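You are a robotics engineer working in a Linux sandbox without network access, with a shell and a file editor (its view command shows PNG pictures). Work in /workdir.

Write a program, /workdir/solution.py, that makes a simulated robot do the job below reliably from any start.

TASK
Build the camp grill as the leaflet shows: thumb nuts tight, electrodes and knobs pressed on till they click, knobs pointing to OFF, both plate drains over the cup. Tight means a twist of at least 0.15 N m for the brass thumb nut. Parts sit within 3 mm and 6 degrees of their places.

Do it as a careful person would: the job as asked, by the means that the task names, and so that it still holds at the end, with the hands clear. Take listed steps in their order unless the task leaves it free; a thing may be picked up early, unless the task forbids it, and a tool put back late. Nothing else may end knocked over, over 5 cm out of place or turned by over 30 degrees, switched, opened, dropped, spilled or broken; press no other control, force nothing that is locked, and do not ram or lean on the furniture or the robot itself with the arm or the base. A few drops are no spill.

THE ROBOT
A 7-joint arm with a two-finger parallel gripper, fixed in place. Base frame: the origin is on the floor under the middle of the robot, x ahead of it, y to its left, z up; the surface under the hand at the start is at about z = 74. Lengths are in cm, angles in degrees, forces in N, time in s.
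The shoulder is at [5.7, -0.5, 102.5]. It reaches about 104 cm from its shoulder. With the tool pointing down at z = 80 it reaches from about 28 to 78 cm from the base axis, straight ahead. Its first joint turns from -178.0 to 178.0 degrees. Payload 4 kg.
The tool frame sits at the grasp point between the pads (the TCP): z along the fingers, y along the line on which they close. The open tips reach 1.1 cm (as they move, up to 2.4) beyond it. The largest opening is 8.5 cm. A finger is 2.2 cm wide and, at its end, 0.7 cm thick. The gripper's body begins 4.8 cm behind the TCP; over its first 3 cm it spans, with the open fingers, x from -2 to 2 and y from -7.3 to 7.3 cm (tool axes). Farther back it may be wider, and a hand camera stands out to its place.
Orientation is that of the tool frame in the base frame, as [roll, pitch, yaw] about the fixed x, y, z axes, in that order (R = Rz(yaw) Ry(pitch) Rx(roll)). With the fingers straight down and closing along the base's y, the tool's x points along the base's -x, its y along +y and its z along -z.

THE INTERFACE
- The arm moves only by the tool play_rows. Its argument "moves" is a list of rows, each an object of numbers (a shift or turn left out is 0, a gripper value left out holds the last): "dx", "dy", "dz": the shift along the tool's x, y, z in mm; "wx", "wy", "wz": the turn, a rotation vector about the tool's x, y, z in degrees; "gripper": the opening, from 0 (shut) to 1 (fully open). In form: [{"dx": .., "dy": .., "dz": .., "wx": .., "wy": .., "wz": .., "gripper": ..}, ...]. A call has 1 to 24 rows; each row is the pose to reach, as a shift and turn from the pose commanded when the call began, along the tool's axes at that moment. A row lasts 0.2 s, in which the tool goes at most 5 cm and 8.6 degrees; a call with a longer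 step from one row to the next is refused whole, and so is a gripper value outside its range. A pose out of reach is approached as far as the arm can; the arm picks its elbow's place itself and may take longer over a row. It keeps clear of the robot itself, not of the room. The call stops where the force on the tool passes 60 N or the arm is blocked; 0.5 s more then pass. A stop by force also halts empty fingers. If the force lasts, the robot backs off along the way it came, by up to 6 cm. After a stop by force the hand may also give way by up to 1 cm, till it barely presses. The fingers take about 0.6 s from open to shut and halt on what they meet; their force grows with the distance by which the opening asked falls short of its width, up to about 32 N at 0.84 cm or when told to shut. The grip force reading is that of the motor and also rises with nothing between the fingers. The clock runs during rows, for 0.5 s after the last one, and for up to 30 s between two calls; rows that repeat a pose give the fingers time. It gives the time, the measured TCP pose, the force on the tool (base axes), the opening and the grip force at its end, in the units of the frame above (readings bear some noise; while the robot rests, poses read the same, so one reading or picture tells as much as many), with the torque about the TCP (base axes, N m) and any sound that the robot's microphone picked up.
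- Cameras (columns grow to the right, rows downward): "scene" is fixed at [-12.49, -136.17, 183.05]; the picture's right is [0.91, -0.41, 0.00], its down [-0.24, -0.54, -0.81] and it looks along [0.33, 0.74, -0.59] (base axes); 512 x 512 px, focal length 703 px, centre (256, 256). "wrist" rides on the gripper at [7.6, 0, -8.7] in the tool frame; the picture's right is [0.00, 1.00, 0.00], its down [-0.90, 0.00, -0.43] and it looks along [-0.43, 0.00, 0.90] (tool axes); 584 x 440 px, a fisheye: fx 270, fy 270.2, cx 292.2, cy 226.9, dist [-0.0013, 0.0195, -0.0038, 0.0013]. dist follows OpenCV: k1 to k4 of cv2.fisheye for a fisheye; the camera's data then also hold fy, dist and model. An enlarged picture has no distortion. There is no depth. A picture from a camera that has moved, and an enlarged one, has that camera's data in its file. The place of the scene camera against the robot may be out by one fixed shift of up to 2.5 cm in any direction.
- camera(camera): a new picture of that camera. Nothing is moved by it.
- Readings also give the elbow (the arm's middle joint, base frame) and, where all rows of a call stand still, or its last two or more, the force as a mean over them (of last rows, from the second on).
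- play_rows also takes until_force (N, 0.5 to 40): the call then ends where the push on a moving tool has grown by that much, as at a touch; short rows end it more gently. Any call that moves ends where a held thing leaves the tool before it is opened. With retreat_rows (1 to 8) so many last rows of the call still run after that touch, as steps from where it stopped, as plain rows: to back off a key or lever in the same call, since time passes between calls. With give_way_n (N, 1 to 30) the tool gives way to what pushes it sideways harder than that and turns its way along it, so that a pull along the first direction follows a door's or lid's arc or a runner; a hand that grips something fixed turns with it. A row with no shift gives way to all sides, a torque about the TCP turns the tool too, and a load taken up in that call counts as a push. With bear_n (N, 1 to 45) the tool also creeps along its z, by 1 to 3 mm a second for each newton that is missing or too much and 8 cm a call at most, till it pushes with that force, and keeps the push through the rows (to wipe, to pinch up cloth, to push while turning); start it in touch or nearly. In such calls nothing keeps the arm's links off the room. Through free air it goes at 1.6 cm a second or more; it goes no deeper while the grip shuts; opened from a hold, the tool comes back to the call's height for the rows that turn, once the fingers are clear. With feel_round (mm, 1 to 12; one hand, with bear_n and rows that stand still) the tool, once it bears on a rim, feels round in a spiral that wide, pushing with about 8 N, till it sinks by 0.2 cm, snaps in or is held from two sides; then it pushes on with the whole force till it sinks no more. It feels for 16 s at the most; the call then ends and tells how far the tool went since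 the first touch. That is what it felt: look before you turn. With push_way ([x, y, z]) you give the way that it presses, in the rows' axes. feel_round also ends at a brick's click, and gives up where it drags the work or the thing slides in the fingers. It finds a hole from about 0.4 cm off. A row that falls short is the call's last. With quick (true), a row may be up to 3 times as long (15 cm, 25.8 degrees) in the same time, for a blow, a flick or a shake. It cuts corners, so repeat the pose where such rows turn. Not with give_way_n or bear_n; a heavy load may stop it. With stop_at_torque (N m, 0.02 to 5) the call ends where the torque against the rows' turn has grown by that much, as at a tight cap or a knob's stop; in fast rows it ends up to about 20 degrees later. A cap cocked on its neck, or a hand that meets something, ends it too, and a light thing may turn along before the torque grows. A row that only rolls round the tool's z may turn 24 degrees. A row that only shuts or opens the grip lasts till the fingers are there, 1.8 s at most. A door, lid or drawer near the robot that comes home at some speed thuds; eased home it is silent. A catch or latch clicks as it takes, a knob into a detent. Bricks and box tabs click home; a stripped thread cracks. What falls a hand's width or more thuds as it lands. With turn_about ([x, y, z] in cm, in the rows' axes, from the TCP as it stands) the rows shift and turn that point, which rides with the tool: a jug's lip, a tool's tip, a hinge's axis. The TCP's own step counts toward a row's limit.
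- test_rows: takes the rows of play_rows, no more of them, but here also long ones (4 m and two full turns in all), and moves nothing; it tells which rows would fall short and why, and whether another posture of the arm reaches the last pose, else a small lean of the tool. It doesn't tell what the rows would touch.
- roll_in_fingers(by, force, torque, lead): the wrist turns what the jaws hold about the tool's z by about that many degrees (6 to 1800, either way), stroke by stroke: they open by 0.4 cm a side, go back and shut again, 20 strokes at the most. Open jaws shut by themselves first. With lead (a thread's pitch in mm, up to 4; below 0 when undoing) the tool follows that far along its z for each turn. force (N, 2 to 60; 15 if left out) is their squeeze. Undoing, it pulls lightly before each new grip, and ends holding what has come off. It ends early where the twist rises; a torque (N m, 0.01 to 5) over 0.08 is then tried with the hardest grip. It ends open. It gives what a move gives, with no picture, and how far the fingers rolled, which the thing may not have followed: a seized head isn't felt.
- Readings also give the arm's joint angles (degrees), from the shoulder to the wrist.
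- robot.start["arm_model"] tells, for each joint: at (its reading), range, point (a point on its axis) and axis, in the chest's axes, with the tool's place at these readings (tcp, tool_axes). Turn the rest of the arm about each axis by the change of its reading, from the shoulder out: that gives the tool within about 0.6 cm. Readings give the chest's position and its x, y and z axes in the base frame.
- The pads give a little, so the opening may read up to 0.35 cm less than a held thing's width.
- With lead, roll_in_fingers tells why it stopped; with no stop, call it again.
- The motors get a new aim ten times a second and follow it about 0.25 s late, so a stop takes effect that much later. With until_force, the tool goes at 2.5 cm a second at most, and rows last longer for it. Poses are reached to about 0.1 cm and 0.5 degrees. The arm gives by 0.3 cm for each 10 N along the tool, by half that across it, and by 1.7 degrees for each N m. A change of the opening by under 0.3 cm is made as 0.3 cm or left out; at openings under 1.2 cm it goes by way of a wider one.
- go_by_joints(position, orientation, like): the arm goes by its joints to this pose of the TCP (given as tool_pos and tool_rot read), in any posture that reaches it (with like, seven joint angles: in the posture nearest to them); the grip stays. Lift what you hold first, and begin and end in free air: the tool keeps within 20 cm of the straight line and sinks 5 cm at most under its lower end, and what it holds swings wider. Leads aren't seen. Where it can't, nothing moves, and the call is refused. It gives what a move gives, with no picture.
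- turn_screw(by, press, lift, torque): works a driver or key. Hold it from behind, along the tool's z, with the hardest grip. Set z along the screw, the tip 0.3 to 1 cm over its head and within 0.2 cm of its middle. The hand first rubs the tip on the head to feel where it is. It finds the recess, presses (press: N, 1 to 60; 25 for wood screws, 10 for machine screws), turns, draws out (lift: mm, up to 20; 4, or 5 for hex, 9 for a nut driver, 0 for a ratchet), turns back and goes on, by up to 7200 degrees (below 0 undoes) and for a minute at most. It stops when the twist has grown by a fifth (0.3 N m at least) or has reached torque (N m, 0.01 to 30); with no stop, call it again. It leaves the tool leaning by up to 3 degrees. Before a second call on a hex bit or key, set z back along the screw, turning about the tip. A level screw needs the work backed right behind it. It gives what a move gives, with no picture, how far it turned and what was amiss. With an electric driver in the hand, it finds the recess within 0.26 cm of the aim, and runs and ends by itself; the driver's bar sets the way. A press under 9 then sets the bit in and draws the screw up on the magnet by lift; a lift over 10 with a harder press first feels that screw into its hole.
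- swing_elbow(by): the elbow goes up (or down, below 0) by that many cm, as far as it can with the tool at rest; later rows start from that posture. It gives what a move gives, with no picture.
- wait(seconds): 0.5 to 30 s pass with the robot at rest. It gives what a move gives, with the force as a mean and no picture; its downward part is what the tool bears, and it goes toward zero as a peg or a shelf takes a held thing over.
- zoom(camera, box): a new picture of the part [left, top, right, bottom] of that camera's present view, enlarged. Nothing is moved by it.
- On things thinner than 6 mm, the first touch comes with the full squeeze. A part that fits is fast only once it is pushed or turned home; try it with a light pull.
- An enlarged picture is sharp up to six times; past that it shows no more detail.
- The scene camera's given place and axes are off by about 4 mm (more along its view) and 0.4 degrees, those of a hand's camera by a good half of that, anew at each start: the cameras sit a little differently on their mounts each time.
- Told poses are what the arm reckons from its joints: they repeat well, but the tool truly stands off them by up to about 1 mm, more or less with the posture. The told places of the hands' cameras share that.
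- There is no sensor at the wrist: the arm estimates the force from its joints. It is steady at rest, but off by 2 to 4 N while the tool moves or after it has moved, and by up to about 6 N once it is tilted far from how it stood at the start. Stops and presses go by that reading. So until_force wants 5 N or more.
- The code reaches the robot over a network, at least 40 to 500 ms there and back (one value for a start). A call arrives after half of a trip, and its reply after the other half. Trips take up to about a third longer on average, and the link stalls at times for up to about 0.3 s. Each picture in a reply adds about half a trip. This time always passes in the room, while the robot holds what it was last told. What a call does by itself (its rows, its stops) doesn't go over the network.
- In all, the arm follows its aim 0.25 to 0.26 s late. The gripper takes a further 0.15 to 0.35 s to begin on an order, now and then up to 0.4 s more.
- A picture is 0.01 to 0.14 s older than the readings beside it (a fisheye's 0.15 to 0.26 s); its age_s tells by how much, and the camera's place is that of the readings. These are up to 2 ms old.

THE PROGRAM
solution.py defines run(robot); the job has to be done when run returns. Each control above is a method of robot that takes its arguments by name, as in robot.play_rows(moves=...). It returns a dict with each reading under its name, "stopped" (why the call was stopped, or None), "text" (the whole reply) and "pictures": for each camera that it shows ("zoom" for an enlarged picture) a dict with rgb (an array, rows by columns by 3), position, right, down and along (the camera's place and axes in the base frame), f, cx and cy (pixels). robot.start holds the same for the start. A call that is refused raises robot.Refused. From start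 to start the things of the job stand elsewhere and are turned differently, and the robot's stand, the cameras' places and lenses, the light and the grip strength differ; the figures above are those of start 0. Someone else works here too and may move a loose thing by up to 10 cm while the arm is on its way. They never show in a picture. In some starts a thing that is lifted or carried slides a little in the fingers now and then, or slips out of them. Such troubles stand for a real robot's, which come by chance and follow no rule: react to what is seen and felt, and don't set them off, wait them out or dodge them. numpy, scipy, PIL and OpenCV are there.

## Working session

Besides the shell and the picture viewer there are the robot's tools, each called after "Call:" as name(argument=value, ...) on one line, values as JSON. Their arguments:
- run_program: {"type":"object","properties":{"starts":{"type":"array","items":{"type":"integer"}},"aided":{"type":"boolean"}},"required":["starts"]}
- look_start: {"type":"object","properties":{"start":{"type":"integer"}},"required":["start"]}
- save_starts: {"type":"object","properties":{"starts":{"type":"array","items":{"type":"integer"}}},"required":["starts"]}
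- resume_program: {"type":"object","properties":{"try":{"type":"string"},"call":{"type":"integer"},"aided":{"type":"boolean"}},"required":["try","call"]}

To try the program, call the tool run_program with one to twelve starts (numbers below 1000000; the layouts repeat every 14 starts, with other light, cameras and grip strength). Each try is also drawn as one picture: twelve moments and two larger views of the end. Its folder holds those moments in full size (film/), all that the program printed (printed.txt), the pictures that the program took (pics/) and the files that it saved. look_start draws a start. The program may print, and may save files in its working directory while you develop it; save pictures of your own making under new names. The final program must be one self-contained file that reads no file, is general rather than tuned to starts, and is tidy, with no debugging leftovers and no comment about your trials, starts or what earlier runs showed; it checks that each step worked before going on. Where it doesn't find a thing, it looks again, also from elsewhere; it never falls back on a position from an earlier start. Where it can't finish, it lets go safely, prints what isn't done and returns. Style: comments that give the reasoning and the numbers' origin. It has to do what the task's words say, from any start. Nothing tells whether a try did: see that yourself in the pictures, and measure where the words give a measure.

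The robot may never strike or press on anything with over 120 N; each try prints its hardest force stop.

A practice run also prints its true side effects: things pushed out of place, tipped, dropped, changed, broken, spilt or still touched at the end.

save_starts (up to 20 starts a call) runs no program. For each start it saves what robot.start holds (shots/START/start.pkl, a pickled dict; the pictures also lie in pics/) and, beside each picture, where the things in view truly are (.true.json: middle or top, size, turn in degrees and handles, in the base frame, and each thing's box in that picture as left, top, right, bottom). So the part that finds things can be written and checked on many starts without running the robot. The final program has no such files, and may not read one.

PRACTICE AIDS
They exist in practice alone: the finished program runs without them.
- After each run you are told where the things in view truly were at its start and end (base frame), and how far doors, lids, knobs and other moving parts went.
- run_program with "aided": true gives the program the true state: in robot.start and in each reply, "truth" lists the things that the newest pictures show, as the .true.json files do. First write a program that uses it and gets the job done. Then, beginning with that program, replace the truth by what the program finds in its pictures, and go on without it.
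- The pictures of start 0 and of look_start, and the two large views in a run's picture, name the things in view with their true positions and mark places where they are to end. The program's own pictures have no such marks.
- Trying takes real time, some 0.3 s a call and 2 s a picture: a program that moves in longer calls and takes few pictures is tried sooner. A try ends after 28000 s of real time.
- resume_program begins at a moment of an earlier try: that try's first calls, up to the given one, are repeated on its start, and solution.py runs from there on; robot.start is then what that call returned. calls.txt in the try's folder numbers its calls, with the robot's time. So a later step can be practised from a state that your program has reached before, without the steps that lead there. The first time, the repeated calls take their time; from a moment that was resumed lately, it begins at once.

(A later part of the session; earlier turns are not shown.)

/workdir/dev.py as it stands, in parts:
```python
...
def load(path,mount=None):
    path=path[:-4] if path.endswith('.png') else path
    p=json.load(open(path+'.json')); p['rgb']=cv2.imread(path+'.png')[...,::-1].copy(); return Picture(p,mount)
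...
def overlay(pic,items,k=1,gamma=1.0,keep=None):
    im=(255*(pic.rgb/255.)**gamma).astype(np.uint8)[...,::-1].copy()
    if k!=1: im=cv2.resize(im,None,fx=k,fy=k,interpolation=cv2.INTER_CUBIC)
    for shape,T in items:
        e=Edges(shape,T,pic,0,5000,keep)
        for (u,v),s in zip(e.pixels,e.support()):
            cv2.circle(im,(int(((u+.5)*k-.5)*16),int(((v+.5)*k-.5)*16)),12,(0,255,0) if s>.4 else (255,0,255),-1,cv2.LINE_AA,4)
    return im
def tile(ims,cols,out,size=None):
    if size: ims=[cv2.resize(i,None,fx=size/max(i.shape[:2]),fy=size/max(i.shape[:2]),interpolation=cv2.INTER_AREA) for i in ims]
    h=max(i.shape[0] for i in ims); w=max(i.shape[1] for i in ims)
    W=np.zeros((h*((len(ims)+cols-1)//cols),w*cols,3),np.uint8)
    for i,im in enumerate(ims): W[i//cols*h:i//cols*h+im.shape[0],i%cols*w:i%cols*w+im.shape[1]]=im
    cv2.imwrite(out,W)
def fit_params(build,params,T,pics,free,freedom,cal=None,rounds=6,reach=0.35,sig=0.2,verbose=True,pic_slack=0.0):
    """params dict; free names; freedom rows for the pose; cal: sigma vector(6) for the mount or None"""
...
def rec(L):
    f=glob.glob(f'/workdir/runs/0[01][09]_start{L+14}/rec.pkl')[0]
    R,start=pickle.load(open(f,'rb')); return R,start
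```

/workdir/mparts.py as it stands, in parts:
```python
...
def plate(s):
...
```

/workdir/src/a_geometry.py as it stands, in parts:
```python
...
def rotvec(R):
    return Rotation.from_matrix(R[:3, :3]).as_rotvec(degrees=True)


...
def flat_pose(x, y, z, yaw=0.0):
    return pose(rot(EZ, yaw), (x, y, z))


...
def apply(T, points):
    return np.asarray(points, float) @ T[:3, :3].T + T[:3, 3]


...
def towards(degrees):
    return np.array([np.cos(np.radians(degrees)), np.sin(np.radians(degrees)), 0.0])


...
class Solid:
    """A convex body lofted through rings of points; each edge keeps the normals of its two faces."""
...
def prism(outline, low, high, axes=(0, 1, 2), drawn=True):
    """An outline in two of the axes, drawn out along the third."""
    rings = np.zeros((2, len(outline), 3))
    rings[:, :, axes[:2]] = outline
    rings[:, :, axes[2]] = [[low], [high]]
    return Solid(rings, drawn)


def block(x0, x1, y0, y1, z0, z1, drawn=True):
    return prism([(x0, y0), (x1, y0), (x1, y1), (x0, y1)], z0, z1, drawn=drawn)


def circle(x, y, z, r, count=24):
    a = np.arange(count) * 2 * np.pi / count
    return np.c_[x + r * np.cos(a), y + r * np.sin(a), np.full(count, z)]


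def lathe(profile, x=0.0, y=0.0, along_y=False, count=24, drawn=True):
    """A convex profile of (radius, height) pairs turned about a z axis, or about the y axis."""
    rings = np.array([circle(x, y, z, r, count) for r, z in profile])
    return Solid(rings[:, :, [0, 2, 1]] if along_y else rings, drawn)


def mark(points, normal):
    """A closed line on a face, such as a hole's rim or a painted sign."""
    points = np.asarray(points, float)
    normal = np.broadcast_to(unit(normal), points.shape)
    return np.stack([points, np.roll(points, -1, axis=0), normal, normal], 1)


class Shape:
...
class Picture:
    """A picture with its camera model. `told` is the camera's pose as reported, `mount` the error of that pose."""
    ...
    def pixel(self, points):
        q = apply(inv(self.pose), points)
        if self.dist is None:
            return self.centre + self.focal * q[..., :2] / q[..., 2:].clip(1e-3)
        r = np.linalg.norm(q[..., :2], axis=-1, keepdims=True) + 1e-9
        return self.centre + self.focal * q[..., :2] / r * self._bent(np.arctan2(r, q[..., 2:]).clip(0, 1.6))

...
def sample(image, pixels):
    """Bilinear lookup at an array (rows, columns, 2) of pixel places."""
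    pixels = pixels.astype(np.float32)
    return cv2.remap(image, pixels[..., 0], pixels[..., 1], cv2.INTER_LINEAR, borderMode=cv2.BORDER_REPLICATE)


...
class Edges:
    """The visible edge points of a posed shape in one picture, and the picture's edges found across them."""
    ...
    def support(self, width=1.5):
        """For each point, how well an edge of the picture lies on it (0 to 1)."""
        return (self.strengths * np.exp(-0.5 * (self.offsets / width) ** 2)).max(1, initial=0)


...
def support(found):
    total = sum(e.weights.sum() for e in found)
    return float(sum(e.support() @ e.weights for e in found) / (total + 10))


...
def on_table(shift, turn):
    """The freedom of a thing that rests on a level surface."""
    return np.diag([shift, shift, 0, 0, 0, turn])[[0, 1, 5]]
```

View /workdir/pics/m1.png

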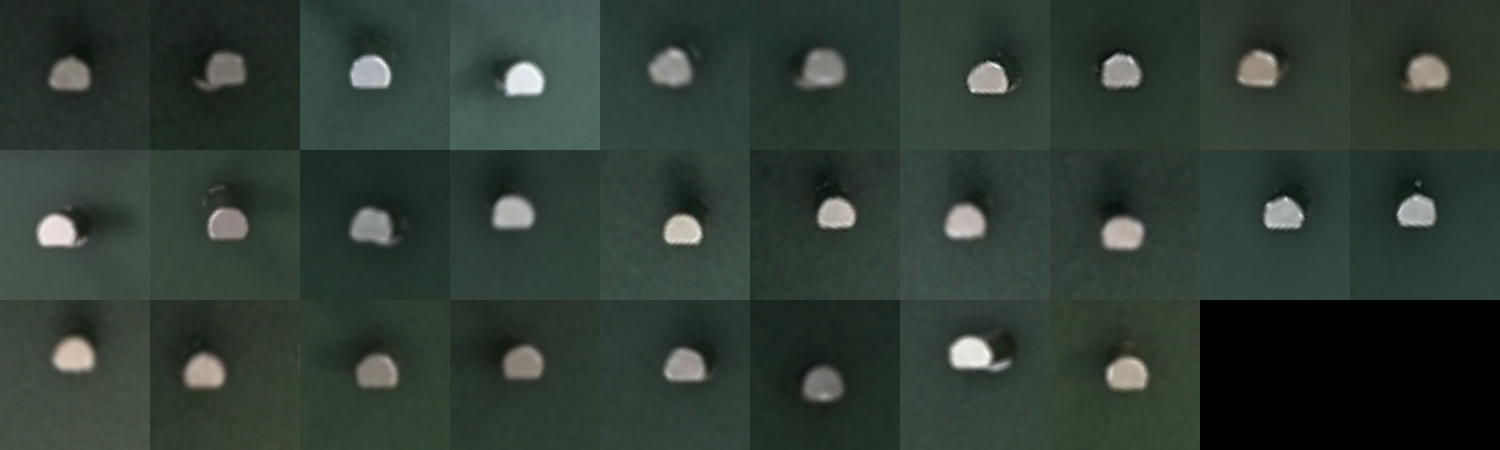

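View /workdir/pics/m2.png

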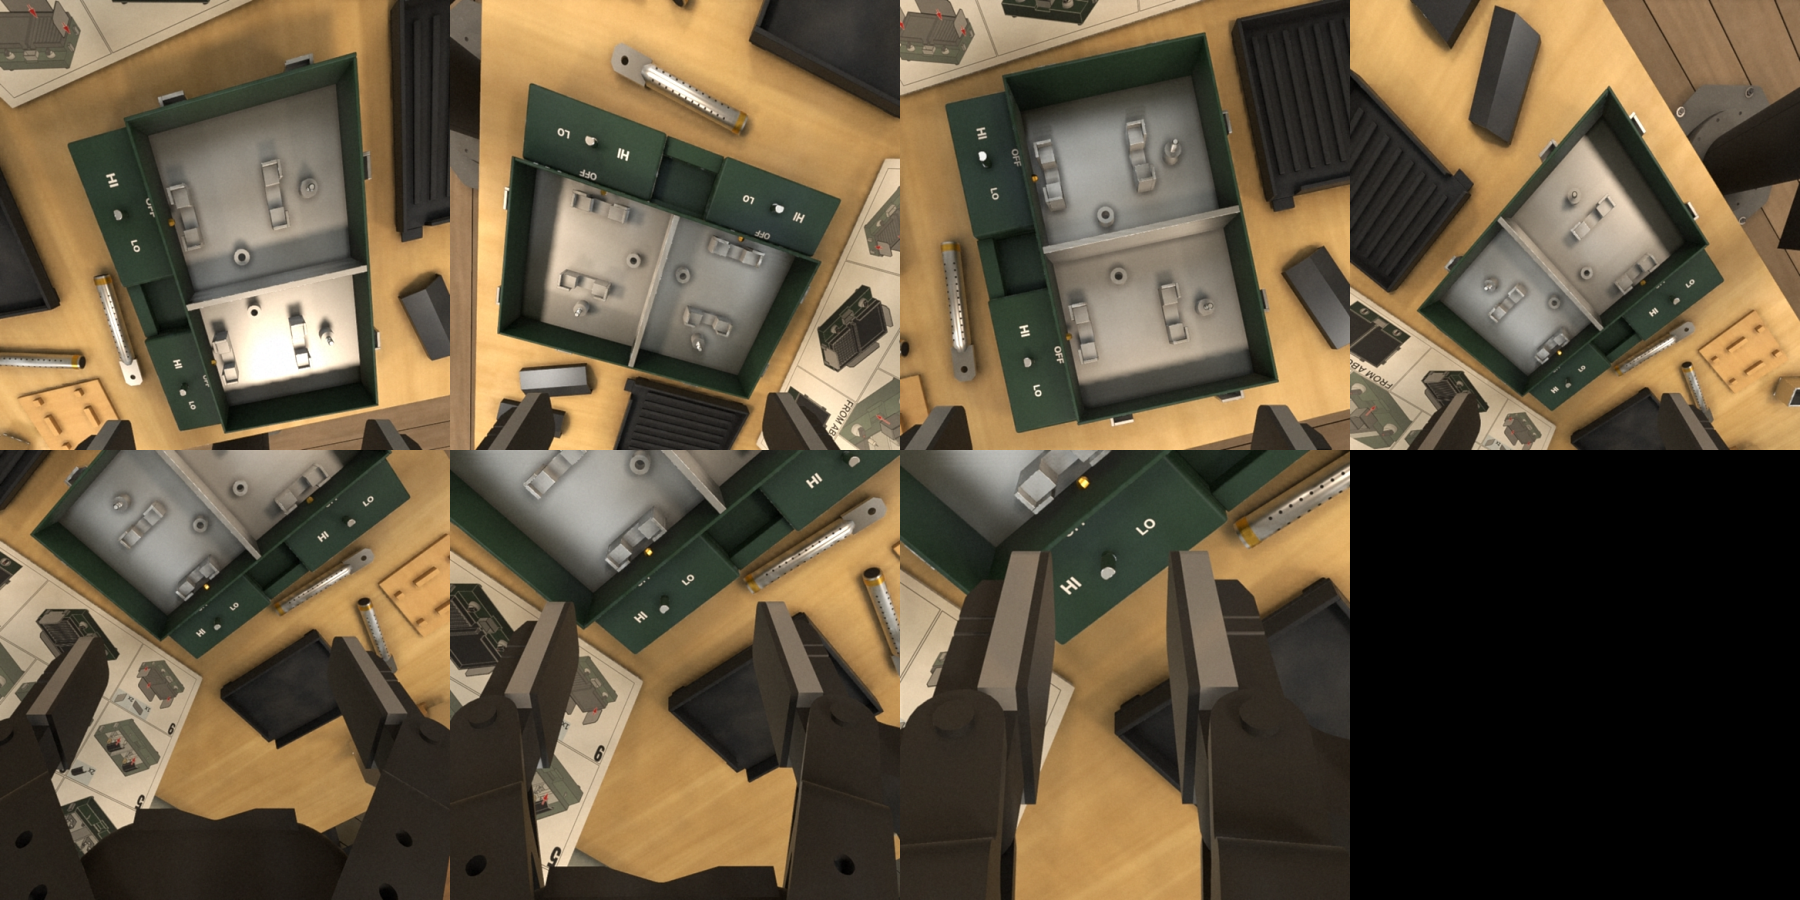

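```bash
cd /workdir && cat > src/b_shapes.py <<'E'


# ---------------------------------------------------------------- the kit, as measured in enlarged pictures
# The box's frame has its origin on the table under the box's middle, x to the right and y to the back.

BURNER_X, BURNER_Z, STUD_Y, STUD_TOP = 7.7, 4.0, 7.72, 5.4
SOCKET_X, SOCKET_Y, SOCKET_TOP = 3.0, 0.11, 3.63
STEM_X, STEM_Y, STEM_TOP, DECK_TOP = 9.2, -9.5, 7.18, 5.32
SADDLE_TOP, FENCE_TOP, RIM_TOP, RECESS_Y, RECESS_FLOOR = 4.4, 5.0, 7.5, -8.3, 2.2
SIDE_SLOT_X, SIDE_SLOT_Y, BACK_SLOT_Y, CLIP_FLOOR, CLIP_TOP = 16.06, 2.71, 12.26, 3.3, 6.0
TAB_HOLE_Y, BLOCK_HOLE_X, BLOCK_TOP, RACK_FLOOR, RACK_PITCH = 5.9, 2.2, 1.8, 0.6, 3.5


def box_shape():
    solids = [block(-15.5, 15.5, -6.3, 11.7, 1.63, 2.13), block(-0.3, 0.3, -6.02, 11.42, 2.13, RIM_TOP),
              block(-15.5, 15.5, -6.3, -6.02, 2.13, RIM_TOP), block(-15.5, 15.5, 11.42, 11.7, 2.13, RIM_TOP),
              block(-2.9, 2.9, -10.3, -6.3, 1.63, RECESS_FLOOR), block(-2.9, 2.9, -12.3, -10.3, 1.63, 4.56)]
    marks = []
    for s in (-1, 1):
        x = s * BURNER_X
        solids += [block(s * 15.22, s * 15.5, -6.3, 11.7, 2.13, RIM_TOP), block(s * 2.9, s * 15.5, -12.3, -6.3, 1.63, DECK_TOP),
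                   lathe([(0.8, 2.13), (0.8, 3.85)], x, STUD_Y), lathe([(0.25, 3.85), (0.25, STUD_TOP)], x, STUD_Y, count=16),
                   lathe([(0.8, 2.13), (0.8, SOCKET_TOP)], s * SOCKET_X, SOCKET_Y)]
        stem = circle(s * STEM_X, STEM_Y, 0, 0.4, 16)[:, :2]
        solids.append(prism(np.unique(np.maximum(stem, [-99, STEM_Y - 0.28]), axis=0)[ConvexHull(np.unique(
            np.maximum(stem, [-99, STEM_Y - 0.28]), axis=0)).vertices], DECK_TOP, STEM_TOP))
        marks.append(mark(circle(s * SOCKET_X, SOCKET_Y, SOCKET_TOP, 0.39, 16), EZ))
        for inner, outer, end in ((-3.51, -4.85, -5.13), (3.73, 5.07, 5.35)):  # the saddles and their fences
            solids.append(block(x - 1, x + 1, inner, outer, 2.13, 3.12))
            for u in (-1, 1):
                solids += [block(x + u, x + u * 2.81, inner, outer, 2.13, SADDLE_TOP),
                           block(x + u * 2.52, x + u * 2.81, inner, end, SADDLE_TOP, FENCE_TOP),
                           block(x + u * 1.41, x + u * 2.52, outer, end, SADDLE_TOP, FENCE_TOP)]
        for a, b, end in ((-3.19, -1.42, -3.49), (8.61, 6.83, 8.91)):  # each clip has two cheeks and an end
            solids += [block(s * 15.5, s * 15.82, a, b, 3, CLIP_TOP), block(s * 16.3, s * 16.57, a, b, 3, CLIP_TOP),
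                       block(s * 15.5, s * 16.57, a, end, 3, CLIP_TOP)]
        solids += [block(s * 7.21, s * 9, 11.7, 12.02, 3, CLIP_TOP), block(s * 7.21, s * 9, 12.5, 12.77, 3, CLIP_TOP),
                   block(s * 9, s * 9.3, 11.7, 12.77, 3, CLIP_TOP)]
    return Shape(solids, marks, 0.25)


def burner_shape():
    tab = [(-1.1, 3.5), (1.1, 3.5), (1.1, 6.6), (0.6, 7.1), (-0.6, 7.1), (-1.1, 6.6)]
    solids = [lathe([(0.9, -7.15), (0.9, 3.3), (0.39, 4.1)], along_y=True), prism(tab, -0.2, 0.2)]
    marks = [mark(circle(0, TAB_HOLE_Y, 0.2, 0.365, 16), EZ)]
    marks += [mark(circle(0, 0.7 * i - 4.95, 0.9, 0.1, 6) @ R.T, R @ EZ) for i in range(12) for R in (rot(EY, -32), rot(EY, 32))]
    return Shape(solids, marks, 0.15)


def plate_shape(drain_side):
    s = drain_side
    solids = [block(-7.55, 7.55, -8.27, 9.5, 0.8, 1.1), block(-7.55, 7.55, 9.15, 9.5, 1.1, 2.7),
              block(-7.55, -7.2, -8.27, 9.5, 1.1, 2.7), block(7.2, 7.55, -8.27, 9.5, 1.1, 2.7),
              block(-s * 7.55, s * 4.73, -8.27, -7.92, 1.1, 2.7), block(s * 4.92, s * 7.06, -9.46, -8.27, 0.8, 1.1)]
    solids += [block(a * 7.25, a * 5.75, y, y - np.sign(y) * 1.5, 0, 0.8, drawn=False) for a in (-1, 1) for y in (-7.97, 9.2)]
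    solids += [block(x - 0.27, x + 0.27, -5.9, 8.2, 1.1, 1.45) for x in 1.6 * (np.arange(8) - 3.5) if s < 0]
    return Shape(solids, (), 0.25)


def nut_shape():
    a = np.arange(36) * np.pi / 18
    rings = [np.c_[np.outer(1.08 + 0.14 * np.cos(6 * a) - less, [1, 1]) * np.c_[np.cos(a), np.sin(a)], np.full(36, z)]
             for less, z in ((0, 0.8), (0, 1.95))]
    return Shape([lathe([(0.75, 0), (0.75, 0.8)]), Solid(rings)], [mark(circle(0, 0, 2.0, 0.335, 16), EZ)], 0.08)


def knob_shape():
    bar = [(-0.57, -1.63), (0.57, -1.63), (0.57, 0.95), (0.1, 1.75), (-0.1, 1.75), (-0.57, 0.95)]
    return Shape([lathe([(1.91, 0), (1.91, 0.9), (1.5, 1.69)], count=32), prism(bar, 1.69, 2.75)],
                 [mark([(-0.3, 0.45, 2.75), (0.3, 0.45, 2.75), (0, 1.4, 2.75)], EZ)], 0.1)


def cup_shape():
    walls = [block(s * 2.52, s * 2.8, -1.9, 1.9, 0.3, 3.6) for s in (-1, 1)] + \
            [block(-2.52, 2.52, s * 1.62, s * 1.9, 0.3, 3.6) for s in (-1, 1)]
    return Shape([block(-2.8, 2.8, -1.9, 1.9, 0, 0.3)] + walls, (), 0.15)


def guard_shape(half):
    outline = [(-half, 0), (half, 0), (half, 6.8), (half - 1.2, 8), (1.2 - half, 8), (-half, 6.8)]
    return Shape([prism(outline, -0.15, 0.15, (0, 2, 1))], (), 0.2)


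SHAPES = {
    'box': box_shape(),
    'burner': burner_shape(),
    'nut': nut_shape(),
    'electrode': Shape([lathe([(0.33, -1.3), (0.33, 0)], count=16), lathe([(0.65, 0), (0.65, 1.7), (0.4, 2.0)]),
                        lathe([(0.08, 2.0), (0.08, 2.8)], count=6)], (), 0.08),
    'tent': Shape([prism([(-2.41, 0), (2.41, 0), (2.41, 1.08), (0, 2.15), (-2.41, 1.08)], -4.85, 4.85, (0, 2, 1))], (), 0.15),
    'knob': knob_shape(),
    'cup': cup_shape(),
    'flat plate': plate_shape(1),
    'ribbed plate': plate_shape(-1),
    'back guard': guard_shape(8.9),
    'side guard': guard_shape(5.8),
    'block': Shape([block(-4.2, 4.2, -2, 2, 0, BLOCK_TOP)],
                   [mark(circle(s * BLOCK_HOLE_X, 0, BLOCK_TOP, 0.42, 16), EZ) for s in (-1, 1)], 0.15),
    'leaflet': Shape([prism([(0, 0), (15.25, 26.4), (15.5, 26.25), (0.25, -0.15)], -20.9, 20.9, (1, 2, 0))], (), 1.0),
}
E
cat > t.py <<'E'
from dev import *
import mparts
Z=mparts.Z; N=mparts.N
tile([Z[N[i]].rgb[...,::-1] for i in (2,5,8,21,22,23,25,39,41,48,49,51)],4,'pics/m1.png',460)
E
python t.py; python mparts.py nut knob electrode burner 2>&1 | grep -v '^0\.\|^pose' | cut -c1-400; python t.py
```

```text
== nut
r=1.082(0.006), a=0.146(0.008), rc=0.746(0.008), z0=0.766(0.067), k=0.143(0.071), k2=0.039(0.013), h=2.007(0.011), hr=0.336(0.005)
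== knob
r=1.912(0.003), z1=0.896(0.020), r2=1.503(0.004), z2=1.689(0.007), w=0.571(0.003), b0=-1.632(0.006), b1=1.083(0.011), w2=0.004(0.024), b2=1.753(0.024), h=2.735(0.006), tw=0.269(0.019), t0=0.449(0.016), t1=1.392(0.059)
== electrode
r0=0.242(0.009), z0=-1.305(0.008), r1=0.307(0.004), z1=-0.937(0.064), r=0.654(0.002), z2=1.699(0.011), r3=0.405(0.008), z3=2.010(0.008), rp=0.051(0.023), z4=2.244(0.061)
== burner
r=0.897(0.002), y0=-7.174(0.010), y1=3.283(0.018), r2=0.389(0.017), y2=4.089(0.015), rr=0.923(0.005), ra=-6.985(0.011), rb=-6.255(0.011), t0=3.480(0.012), t1=6.609(0.020), tx=0.591(0.021), th=0.206(0.006), hy=5.888(0.012), hr=0.364(0.006), ha=1.065(0.008), h0=-4.956(0.011), hd=0.703(0.001)
```

View /workdir/pics/m1.png

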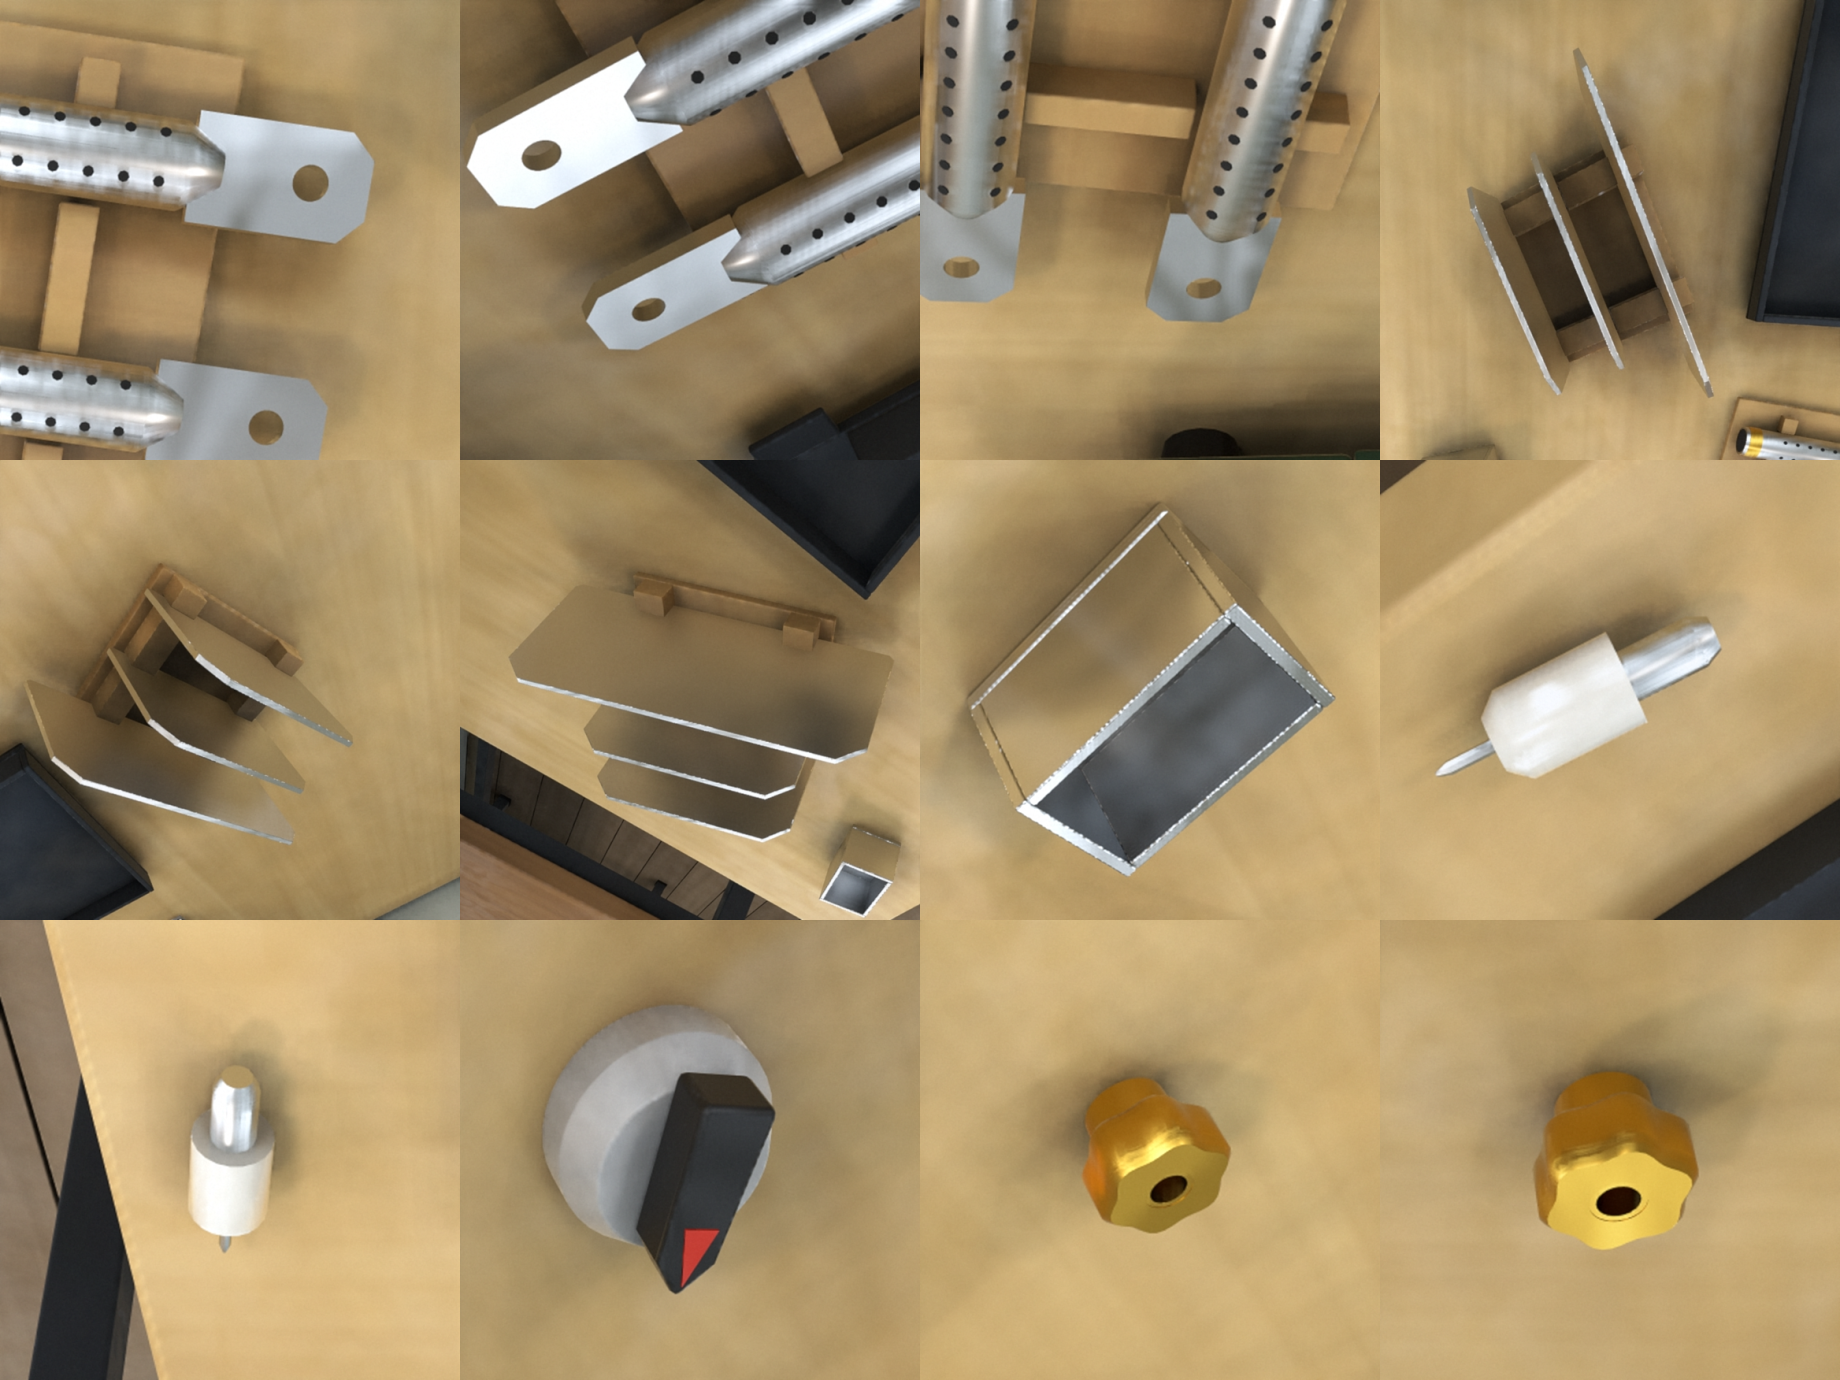

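```bash
cd /workdir && python - <<'E'
import re
s=open('src/b_shapes.py').read()
s=s.replace('''        stem = circle(s * STEM_X, STEM_Y, 0, 0.4, 16)[:, :2]
        solids.append(prism(np.unique(np.maximum(stem, [-99, STEM_Y - 0.28]), axis=0)[ConvexHull(np.unique(
            np.maximum(stem, [-99, STEM_Y - 0.28]), axis=0)).vertices], DECK_TOP, STEM_TOP))
''','''        solids.append(prism([(0.4 * towards(a))[:2] + (s * STEM_X, STEM_Y) for a in range(-45, 226, 27)], DECK_TOP, STEM_TOP))
''')
s=s.replace("(0.1, 1.75), (-0.1, 1.75), (-0.57, 0.95)]","(0, 1.75), (-0.57, 1.08)]").replace("(0.57, 0.95)","(0.57, 1.08)")
s=s.replace("lathe([(0.33, -1.3), (0.33, 0)], count=16)","lathe([(0.24, -1.3), (0.32, -1.05), (0.32, 0)], count=16)")
open('src/b_shapes.py','w').write(s)
E
cat > t.py <<'E'
from dev import *
BOX=SHAPES['box']
def pads(p,c=None,w=0):
    g=type('g',(),p); S=[]
    for s in (-1,1):
        o=[(-g.px,g.z0),(g.px,g.z0),(g.px,g.z1-g.cz),(g.px-g.cx,g.z1),(-g.px+g.cx,g.z1),(-g.px,g.z1-g.cz)]
        S+=[prism(o,s*g.h+g.oy,s*(g.h+g.r)+g.oy,(0,2,1)),prism(o,s*(g.h+g.r)+g.oy,s*(g.h+g.t)+g.oy,(0,2,1))]
    return Shape(S,[],0.08,c)
ims=[];out=[]
for L in range(14):
    R,start=rec(L)
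    b=[t for t in start['truth'] if t['name']=='green fire box'][0]
    B=flat_pose(*b['centre'][:2],73.9,b['yaw'])
    pics=[Picture(r[1]) for r in R if r[0]=='cal']
    for p,r in zip(pics,[r for r in R if r[0]=='cal']): pass
    B,s,_=fit(BOX,B,pics,on_table(.3,1))
    _,B,m=fit_params(lambda p,c=None:BOX,{},B,pics,[],np.diag([.3,.3,.1,0,0,1])[[0,1,2,5]],cal=[.15,.15,.15,.2,.2,.2],rounds=5,reach=.4,verbose=False)
    print(L,B[:3,3]-b['centre']+[0,0,77.7],'mount',m[:3,3],rotvec(m),round(support([Edges(BOX,B,p,0) for p in pics]),2))
    out.append((B,m))
pickle.dump(out,open('cal14.pkl','wb'))
tile([cv2.resize(r[1]['rgb'][...,::-1],None,fx=1.5,fy=1.5) for r in R if r[0]=='pad'][1:],2,'pics/m1.png')
E
python t.py
```

```text
0 [-0.135 -0.012 73.778] mount [-0.15   0.115  0.106] [ 0.085  0.221 -0.033] 0.58
1 [-0.208  0.026 73.798] mount [-0.067  0.037  0.276] [ 0.227 -0.012 -0.11 ] 0.64
2 [-0.278  0.031 73.877] mount [-0.031  0.083 -0.233] [-0.039 -0.118  0.045] 0.59
3 [-0.344 -0.117 73.773] mount [0.145 0.117 0.161] [0.062 0.088 0.019] 0.66
4 [-0.096 -0.099 73.746] mount [-0.099  0.014  0.03 ] [ 0.061 -0.264  0.075] 0.63
5 [ 0.258 -0.142 73.834] mount [-0.141  0.11   0.173] [-0.075  0.168  0.003] 0.65
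6 [-0.206  0.053 73.853] mount [-0.049 -0.261  0.118] [ 0.015 -0.044 -0.159] 0.63
7 [-0.312  0.042 73.765] mount [ 0.143  0.321 -0.321] [ 0.066  0.053 -0.005] 0.63
8 [-0.198  0.172 73.963] mount [-0.246  0.178 -0.066] [ 0.106  0.23  -0.177] 0.58
9 [-0.062 -0.036 73.823] mount [-0.001 -0.14  -0.232] [-0.088  0.009  0.23 ] 0.67
10 [-0.107 -0.051 73.908] mount [-0.193 -0.045 -0.593] [-0.151  0.005 -0.112] 0.55
11 [ 0.108  0.309 73.778] mount [-0.018 -0.119 -0.006] [-0.023  0.165  0.205] 0.6
12 [-0.147  0.099 73.908] mount [ 0.052 -0.068 -0.196] [0.148 0.05  0.026] 0.6
13 [-0.043  0.028 73.81 ] mount [ 0.13  -0.084  0.091] [0.256 0.023 0.195] 0.61
```

View /workdir/pics/m1.png

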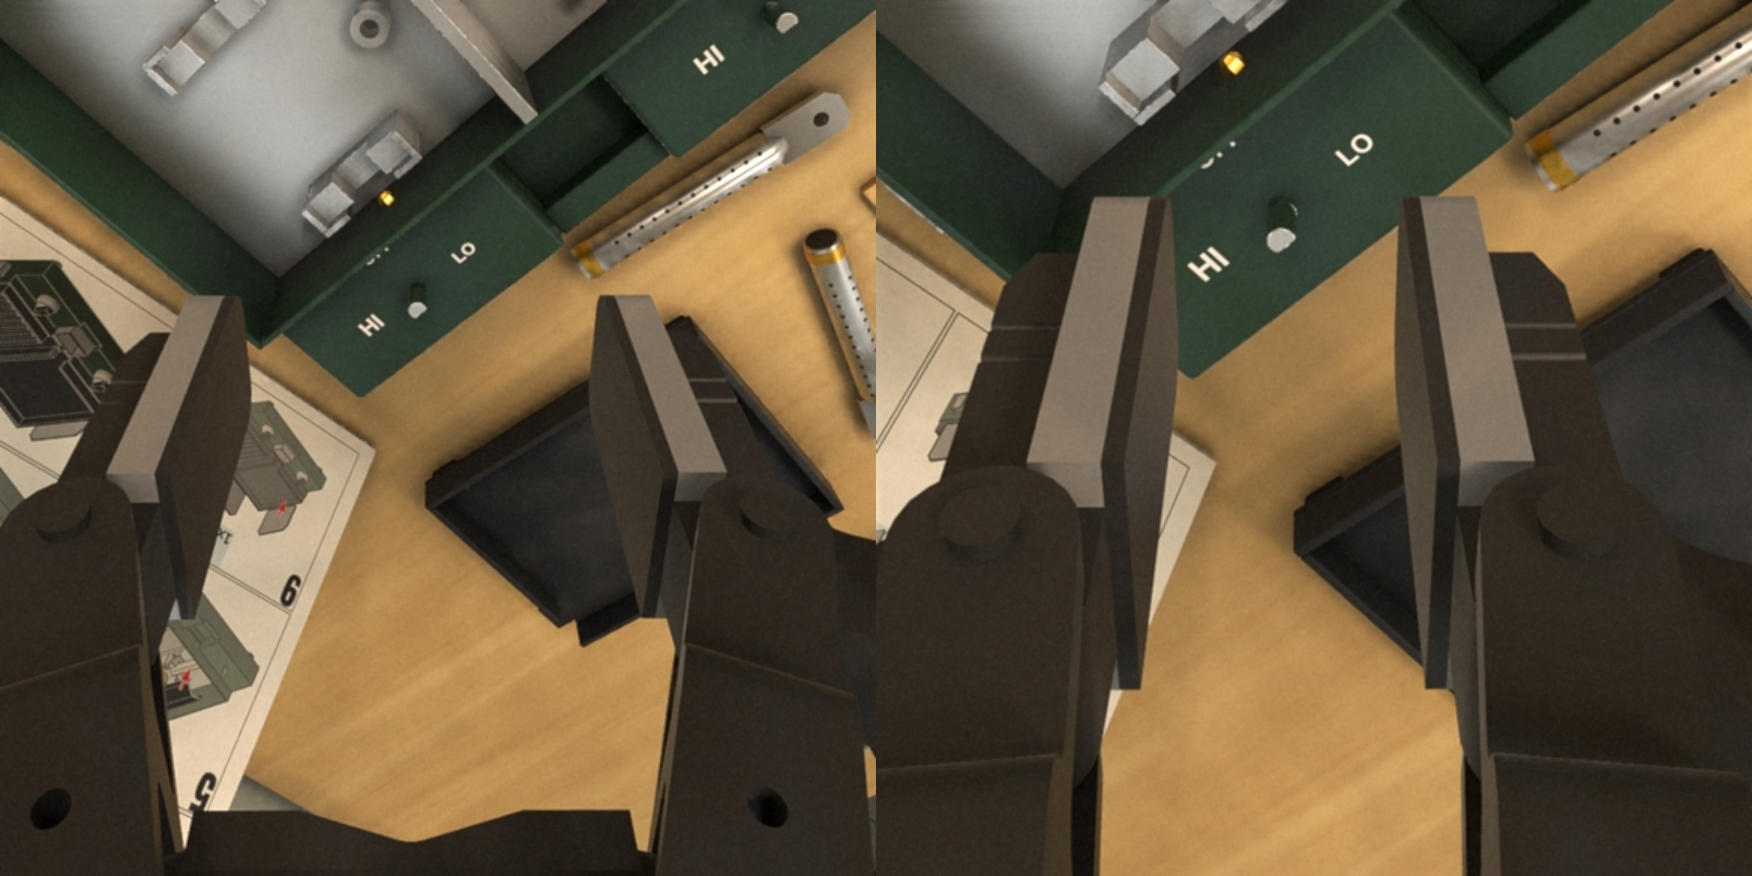

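```bash
cd /workdir && cat > t.py <<'E'
from dev import *
def pads(p,c=None,w=0):
    g=type('g',(),p); S=[]
    for s in (-1,1):
        o=[(-g.px+g.ox,g.z0),(g.px+g.ox,g.z0),(g.px+g.ox,g.z1-g.cz),(g.px-g.cx+g.ox,g.z1),(-g.px+g.cx+g.ox,g.z1),(-g.px+g.ox,g.z1-g.cz)]
        S+=[prism(o,s*g.h+g.oy,s*(g.h+g.r)+g.oy,(0,2,1)),prism(o,s*(g.h+g.r)+g.oy,s*(g.h+g.t)+g.oy,(0,2,1))]
    return Shape(S,[],0.08,c)
cal=pickle.load(open('cal14.pkl','rb'))
tip=lambda w:1.1+np.sqrt(5.71**2-(3.76-(8.5-w)/2)**2)-4.3
ims=[];res={0:[],1:[],2:[]}
for L in range(14):
    R,start=rec(L)
    for i,r in enumerate([r for r in R if r[0]=='pad']):
        pic=Picture(r[1],cal[L][1]); w=r[3]; T=r[2]
        p=dict(px=1.1,ox=0,oy=0,h=w/2,r=.2,t=.7,z0=tip(w)-3.75,z1=tip(w),cz=.35,cx=.35)
        keep=lambda P:(P[:,0]>.6)|(np.abs(P[:,1])<w/2+.25)
        T2,s,_=fit(pads(p),T,[pic],np.diag([.15,.15,.15,0,0,0])[:3],keep=keep)
        d=(inv(T)@T2)[:3,3]; p['ox']+=d[0]; p['oy']+=d[1]; p['z0']+=d[2]; p['z1']+=d[2]
        p,_,_=fit_params(pads,p,T,[pic],['ox','oy','h','r','t','z0','z1'],np.zeros((0,6)),rounds=5,reach=.12,verbose=False)
        res[i].append([w,p['ox'],p['oy'],p['h']-w/2,p['r'],p['t'],p['z0'],p['z1'],tip(w),s])
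        if L in (3,4): ims.append(overlay(pic,[(pads(p),T)],1,.6))
for i in res: 
    a=np.array(res[i]); print(np.median(a,0),'\n',a.std(0))
print(np.array(res[1]))
tile(ims,3,'pics/m1.png')
E
python t.py
```

```text
[ 8.52   0.017 -0.076  0.016  0.152  0.653 -2.486  1.263  1.088  0.631] 
 [0.011 0.084 0.101 0.016 0.003 0.01  0.06  0.065 0.005 0.05 ]
[ 5.12   0.042 -0.082  0.012  0.156  0.666 -1.494  2.278  2.122  0.613] 
 [0.006 0.078 0.097 0.005 0.002 0.003 0.063 0.068 0.001 0.052]
[ 2.12   0.034 -0.083  0.007  0.157  0.665 -1.168  2.586  2.481  0.556] 
 [0.006 0.067 0.097 0.003 0.001 0.002 0.059 0.062 0.    0.026]
[[ 5.12  -0.052 -0.113  0.013  0.156  0.666 -1.468  2.298  2.122  0.554]
 [ 5.12   0.096  0.042  0.01   0.156  0.663 -1.491  2.273  2.122  0.645]
 [ 5.12  -0.11   0.089  0.018  0.153  0.668 -1.496  2.283  2.122  0.52 ]
 [ 5.12   0.132  0.076 -0.     0.158  0.658 -1.462  2.285  2.122  0.703]
 [ 5.12   0.048 -0.113  0.009  0.156  0.666 -1.417  2.354  2.122  0.664]
 [ 5.13  -0.034 -0.093  0.006  0.156  0.666 -1.514  2.255  2.12   0.668]
 [ 5.11  -0.103  0.042  0.016  0.154  0.666 -1.569  2.193  2.124  0.593]
 [ 5.12   0.107  0.134  0.008  0.157  0.664 -1.41   2.35   2.122  0.615]
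 [ 5.11   0.041  0.081  0.012  0.153  0.664 -1.629  2.116  2.124  0.572]
 [ 5.11   0.042 -0.131  0.011  0.157  0.661 -1.463  2.286  2.124  0.68 ]
 [ 5.12   0.106 -0.07   0.013  0.153  0.667 -1.562  2.196  2.122  0.561]
 [ 5.11  -0.068 -0.127  0.023  0.153  0.666 -1.42   2.356  2.124  0.616]
 [ 5.12  -0.008 -0.131  0.009  0.154  0.665 -1.553  2.197  2.122  0.612]
 [ 5.11   0.068 -0.121  0.015  0.155  0.666 -1.548  2.217  2.124  0.577]]
```

```bash
cd /workdir
cat >> src/b_shapes.py <<'E'


# ---------------------------------------------------------------- the hand (tool frame), from its pictures

FULL_OPENING, PAD_HALF_WIDTH, PAD_LENGTH = 8.53, 1.1, 3.76


def tip(opening):
    """How far the pads reach beyond the TCP: they swing on links 5.7 cm long, and reach 1.1 cm when open."""
    return np.sqrt(5.715 ** 2 - (3.7 - (FULL_OPENING - opening) / 2) ** 2) - 3.256


def pads_shape(opening):
    """Each pad is a layer of rubber on a light metal plate."""
    end, half = tip(opening), opening / 2 + 0.01
    outline = [(-1.1, end - PAD_LENGTH), (1.1, end - PAD_LENGTH), (1.1, end - 0.35), (0.75, end), (-0.75, end), (-1.1, end - 0.35)]
    return Shape([prism(outline, s * (half + a), s * (half + b), (0, 2, 1)) for s in (-1, 1) for a, b in ((0, 0.156), (0.156, 0.665))], (), 0.08)


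@functools.lru_cache(64)
def hand_shape(opening):
    end, half = tip(opening), opening / 2
    solids = [block(-2, 2, -3.8, 3.8, -9, -4.8), lathe([(3.8, -14), (3.8, -8.7)], count=12), lathe([(4.7, -36), (4.7, -14)], count=12),
              block(-5.3, -3.3, -1.6, 1.6, -12, -8.7), block(3.3, 7.7, -4.3, 4.3, -17, -14.5),
              prism([(3.3, -12), (9.8, -12), (9.8, -8), (8.6, -8), (7.2, -9.2), (3.3, -9.2)], -2.2, 2.2, (0, 2, 1))]
    for s in (-1, 1):
        knuckle = [(half + 0.4, end - 3.7), (half + 1.9, end - 3.7), (half + 3.2, end - 5.2), (6.2 + 0.16 * half, -7), (6.2, -9.5), (0.5, -7)]
        solids += [block(-1.1, 1.1, s * half, s * (half + 0.7), end - PAD_LENGTH, end),
                   block(-0.75, 0.75, s * (half + 0.7), s * (half + 1.4), end - PAD_LENGTH, end - 0.75),
                   prism(np.array(knuckle) * [s, 1], -1.5, 1.5, (1, 2, 0))]
    return Shape(solids, (), 1.0)
E
sed -i '1i import functools\n' src/a_geometry.py
cat > t.py <<'E'
from dev import *
def hand_mask(pic,T,w):
    m=np.zeros(pic.rgb.shape[:2],np.uint8)
    for s in hand_shape(round(w,1)).solids[:1]+hand_shape(round(w,1)).solids[6:]:
        E=s.edges; P=(E[:,None,0]+(E[:,None,1]-E[:,None,0])*np.linspace(0,1,8)[:,None]).reshape(-1,3)
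        cv2.fillConvexPoly(m,cv2.convexHull(pic.pixel(apply(T,P)).astype(np.int32)),1)
    return m
R,start=rec(3); ims=[]
for r in [R[1]]+[r for r in R if r[0]=='pad']:
    pic=Picture(r[1]); m=hand_mask(pic,r[2],r[3]); im=(255*(pic.rgb/255.)**.6).astype(np.uint8)[...,::-1].copy(); im[m>0,2]=200; ims.append(im)
tile(ims,4,'pics/m1.png',480)
for L in range(14):
    R,start=rec(L); pics=[Picture(r[1]) for r in R if r[0]=='survey']; out=[]
    for p in pics:
        a=p.rgb[:250].reshape(-1,3).astype(float)+3; ok=(np.log(a[:,0]/a[:,2])>.45)&(a[:,1]>a[:,2]); a=a[ok]; a=a[a[:,1]>np.percentile(a[:,1],40)]
        out.append(np.median(a,0))
    w=np.median(out,0); print(L,w,np.log(w[0]/w[1]).round(2),np.log(w[2]/w[1]).round(2),np.array(out)[:,1],end=' ')
    for name,pt in (('green fire box',(-12,0,2.1)),('green fire box',(-13,-10,5.3)),('brass thumb nut',(.75,0,2)),('spark electrode',(0,0,1)),('flat cooking plate',(0,0,1)),('heat tent',(1,0,1.5))):
        t=[t for t in start['truth'] if t['name']==name][0]; P=apply(flat_pose(*t['centre'][:2],73.9,t['yaw']),pt)
        i=int(np.argmin([np.linalg.norm(p.pixel(P)-[292,170]) for p in pics])); c=np.log((sample(pics[i].rgb,pics[i].pixel(P)[None,None])[0,0]+3.)/out[i])
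        print('|',f'{c[1]:.2f} {c[0]-c[1]:.2f} {c[2]-c[1]:.2f}',end='')
    print()
E
python t.py
```

```text
0 [125. 100.  65.] 0.22 -0.43 [131. 124. 123.  96. 100.  96.  77.] | -0.03 -0.19 0.38| -0.63 -0.46 0.24| 0.02 0.02 -0.25| 0.32 -0.15 0.36| -1.05 -0.28 0.43| -1.24 -0.14 0.46
1 [215. 184. 131.] 0.16 -0.34 [201. 190. 177. 183. 184. 164. 210.] | -0.27 -0.19 0.38| -0.85 -0.46 0.25| -0.17 0.05 -0.55| 0.33 -0.17 0.32| -1.11 -0.20 0.41| -0.92 -0.23 0.43
2 [171. 140.  93.] 0.2 -0.41 [152. 133. 140. 128. 140. 125. 140.] | -0.07 -0.25 0.43| -0.81 -0.50 0.23| -0.08 -0.01 -0.39| 0.19 -0.12 0.32| -1.05 -0.27 0.45| -1.05 -0.23 0.44
3 [187. 152.  98.] 0.21 -0.44 [146. 152. 153. 141. 159. 166. 140.] | 0.01 -0.20 0.41| -0.66 -0.42 0.28| -0.29 0.07 -0.50| 0.22 -0.13 0.32| -1.06 -0.21 0.44| -1.02 -0.19 0.47
4 [163. 125.  79.] 0.27 -0.46 [151. 129. 129. 125. 124. 110.  92.] | 0.10 -0.19 0.38| -0.60 -0.44 0.22| -0.03 0.10 -0.56| 0.05 -0.13 0.34| -0.99 -0.22 0.41| -0.87 -0.13 0.41
5 [231. 182. 122.] 0.24 -0.4 [131. 183. 200. 193. 182. 165. 171.] | -0.10 -0.17 0.37| -0.59 -0.39 0.29| -0.54 0.11 -0.63| 0.20 -0.17 0.30| -1.17 -0.19 0.44| -0.87 -0.19 0.44
6 [169. 143.  94.] 0.17 -0.42 [167. 147. 143. 118. 135. 128. 147.] | -0.31 -0.18 0.39| -0.89 -0.51 0.23| -0.19 0.04 -0.41| 0.31 -0.17 0.36| -1.11 -0.22 0.48| -1.17 -0.20 0.41
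7 [184. 152.  99.] 0.19 -0.43 [169. 156. 158. 145. 131. 143. 152.] | -0.10 -0.18 0.37| -0.02 -0.26 0.36| -0.21 0.03 -0.17| 0.33 -0.18 0.34| -1.06 -0.23 0.46| -1.20 -0.18 0.40
8 [187. 152. 101.] 0.21 -0.41 [162. 152. 146. 147. 157. 159. 144.] | -0.16 -0.17 0.39| -0.67 -0.36 0.32| 0.12 -0.00 -0.39| 0.35 -0.17 0.36| -1.04 -0.20 0.48| -0.68 -0.31 0.51
9 [161. 138.  96.] 0.15 -0.36 [153. 132. 127. 134. 138. 155. 161.] | 0.11 -0.21 0.41| -0.92 -0.52 0.23| -0.35 0.07 -0.44| 0.29 -0.16 0.34| -0.99 -0.25 0.45| -1.16 -0.19 0.43
10 [178. 136.  88.] 0.27 -0.44 [152. 150. 157. 136. 134. 117. 103.] | -0.35 -0.16 0.38| -0.61 -0.39 0.24| -0.03 -0.02 -0.16| 0.36 -0.20 0.36| -1.11 -0.21 0.42| -0.95 -0.20 0.40
11 [187. 148.  94.] 0.23 -0.45 [148. 153. 158. 139. 148. 138. 124.] | -0.32 -0.18 0.44| -0.84 -0.47 0.20| -0.36 0.09 -0.47| 0.36 -0.15 0.35| -1.03 -0.22 0.40| -0.23 -0.24 0.49
12 [149. 120.  78.] 0.22 -0.43 [145. 123. 120. 115. 127. 119. 114.] | 0.08 -0.20 0.41| -0.61 -0.40 0.28| -0.32 0.04 -0.48| 0.34 -0.18 0.35| -1.18 -0.19 0.43| -0.68 -0.20 0.46
13 [196. 153. 100.] 0.25 -0.43 [130. 151. 186. 181. 176. 136. 153.] | -0.26 -0.20 0.42| -0.70 -0.45 0.35| -0.12 0.02 -0.40| 0.20 -0.15 0.32| -1.08 -0.22 0.46| -1.02 -0.21 0.48
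```

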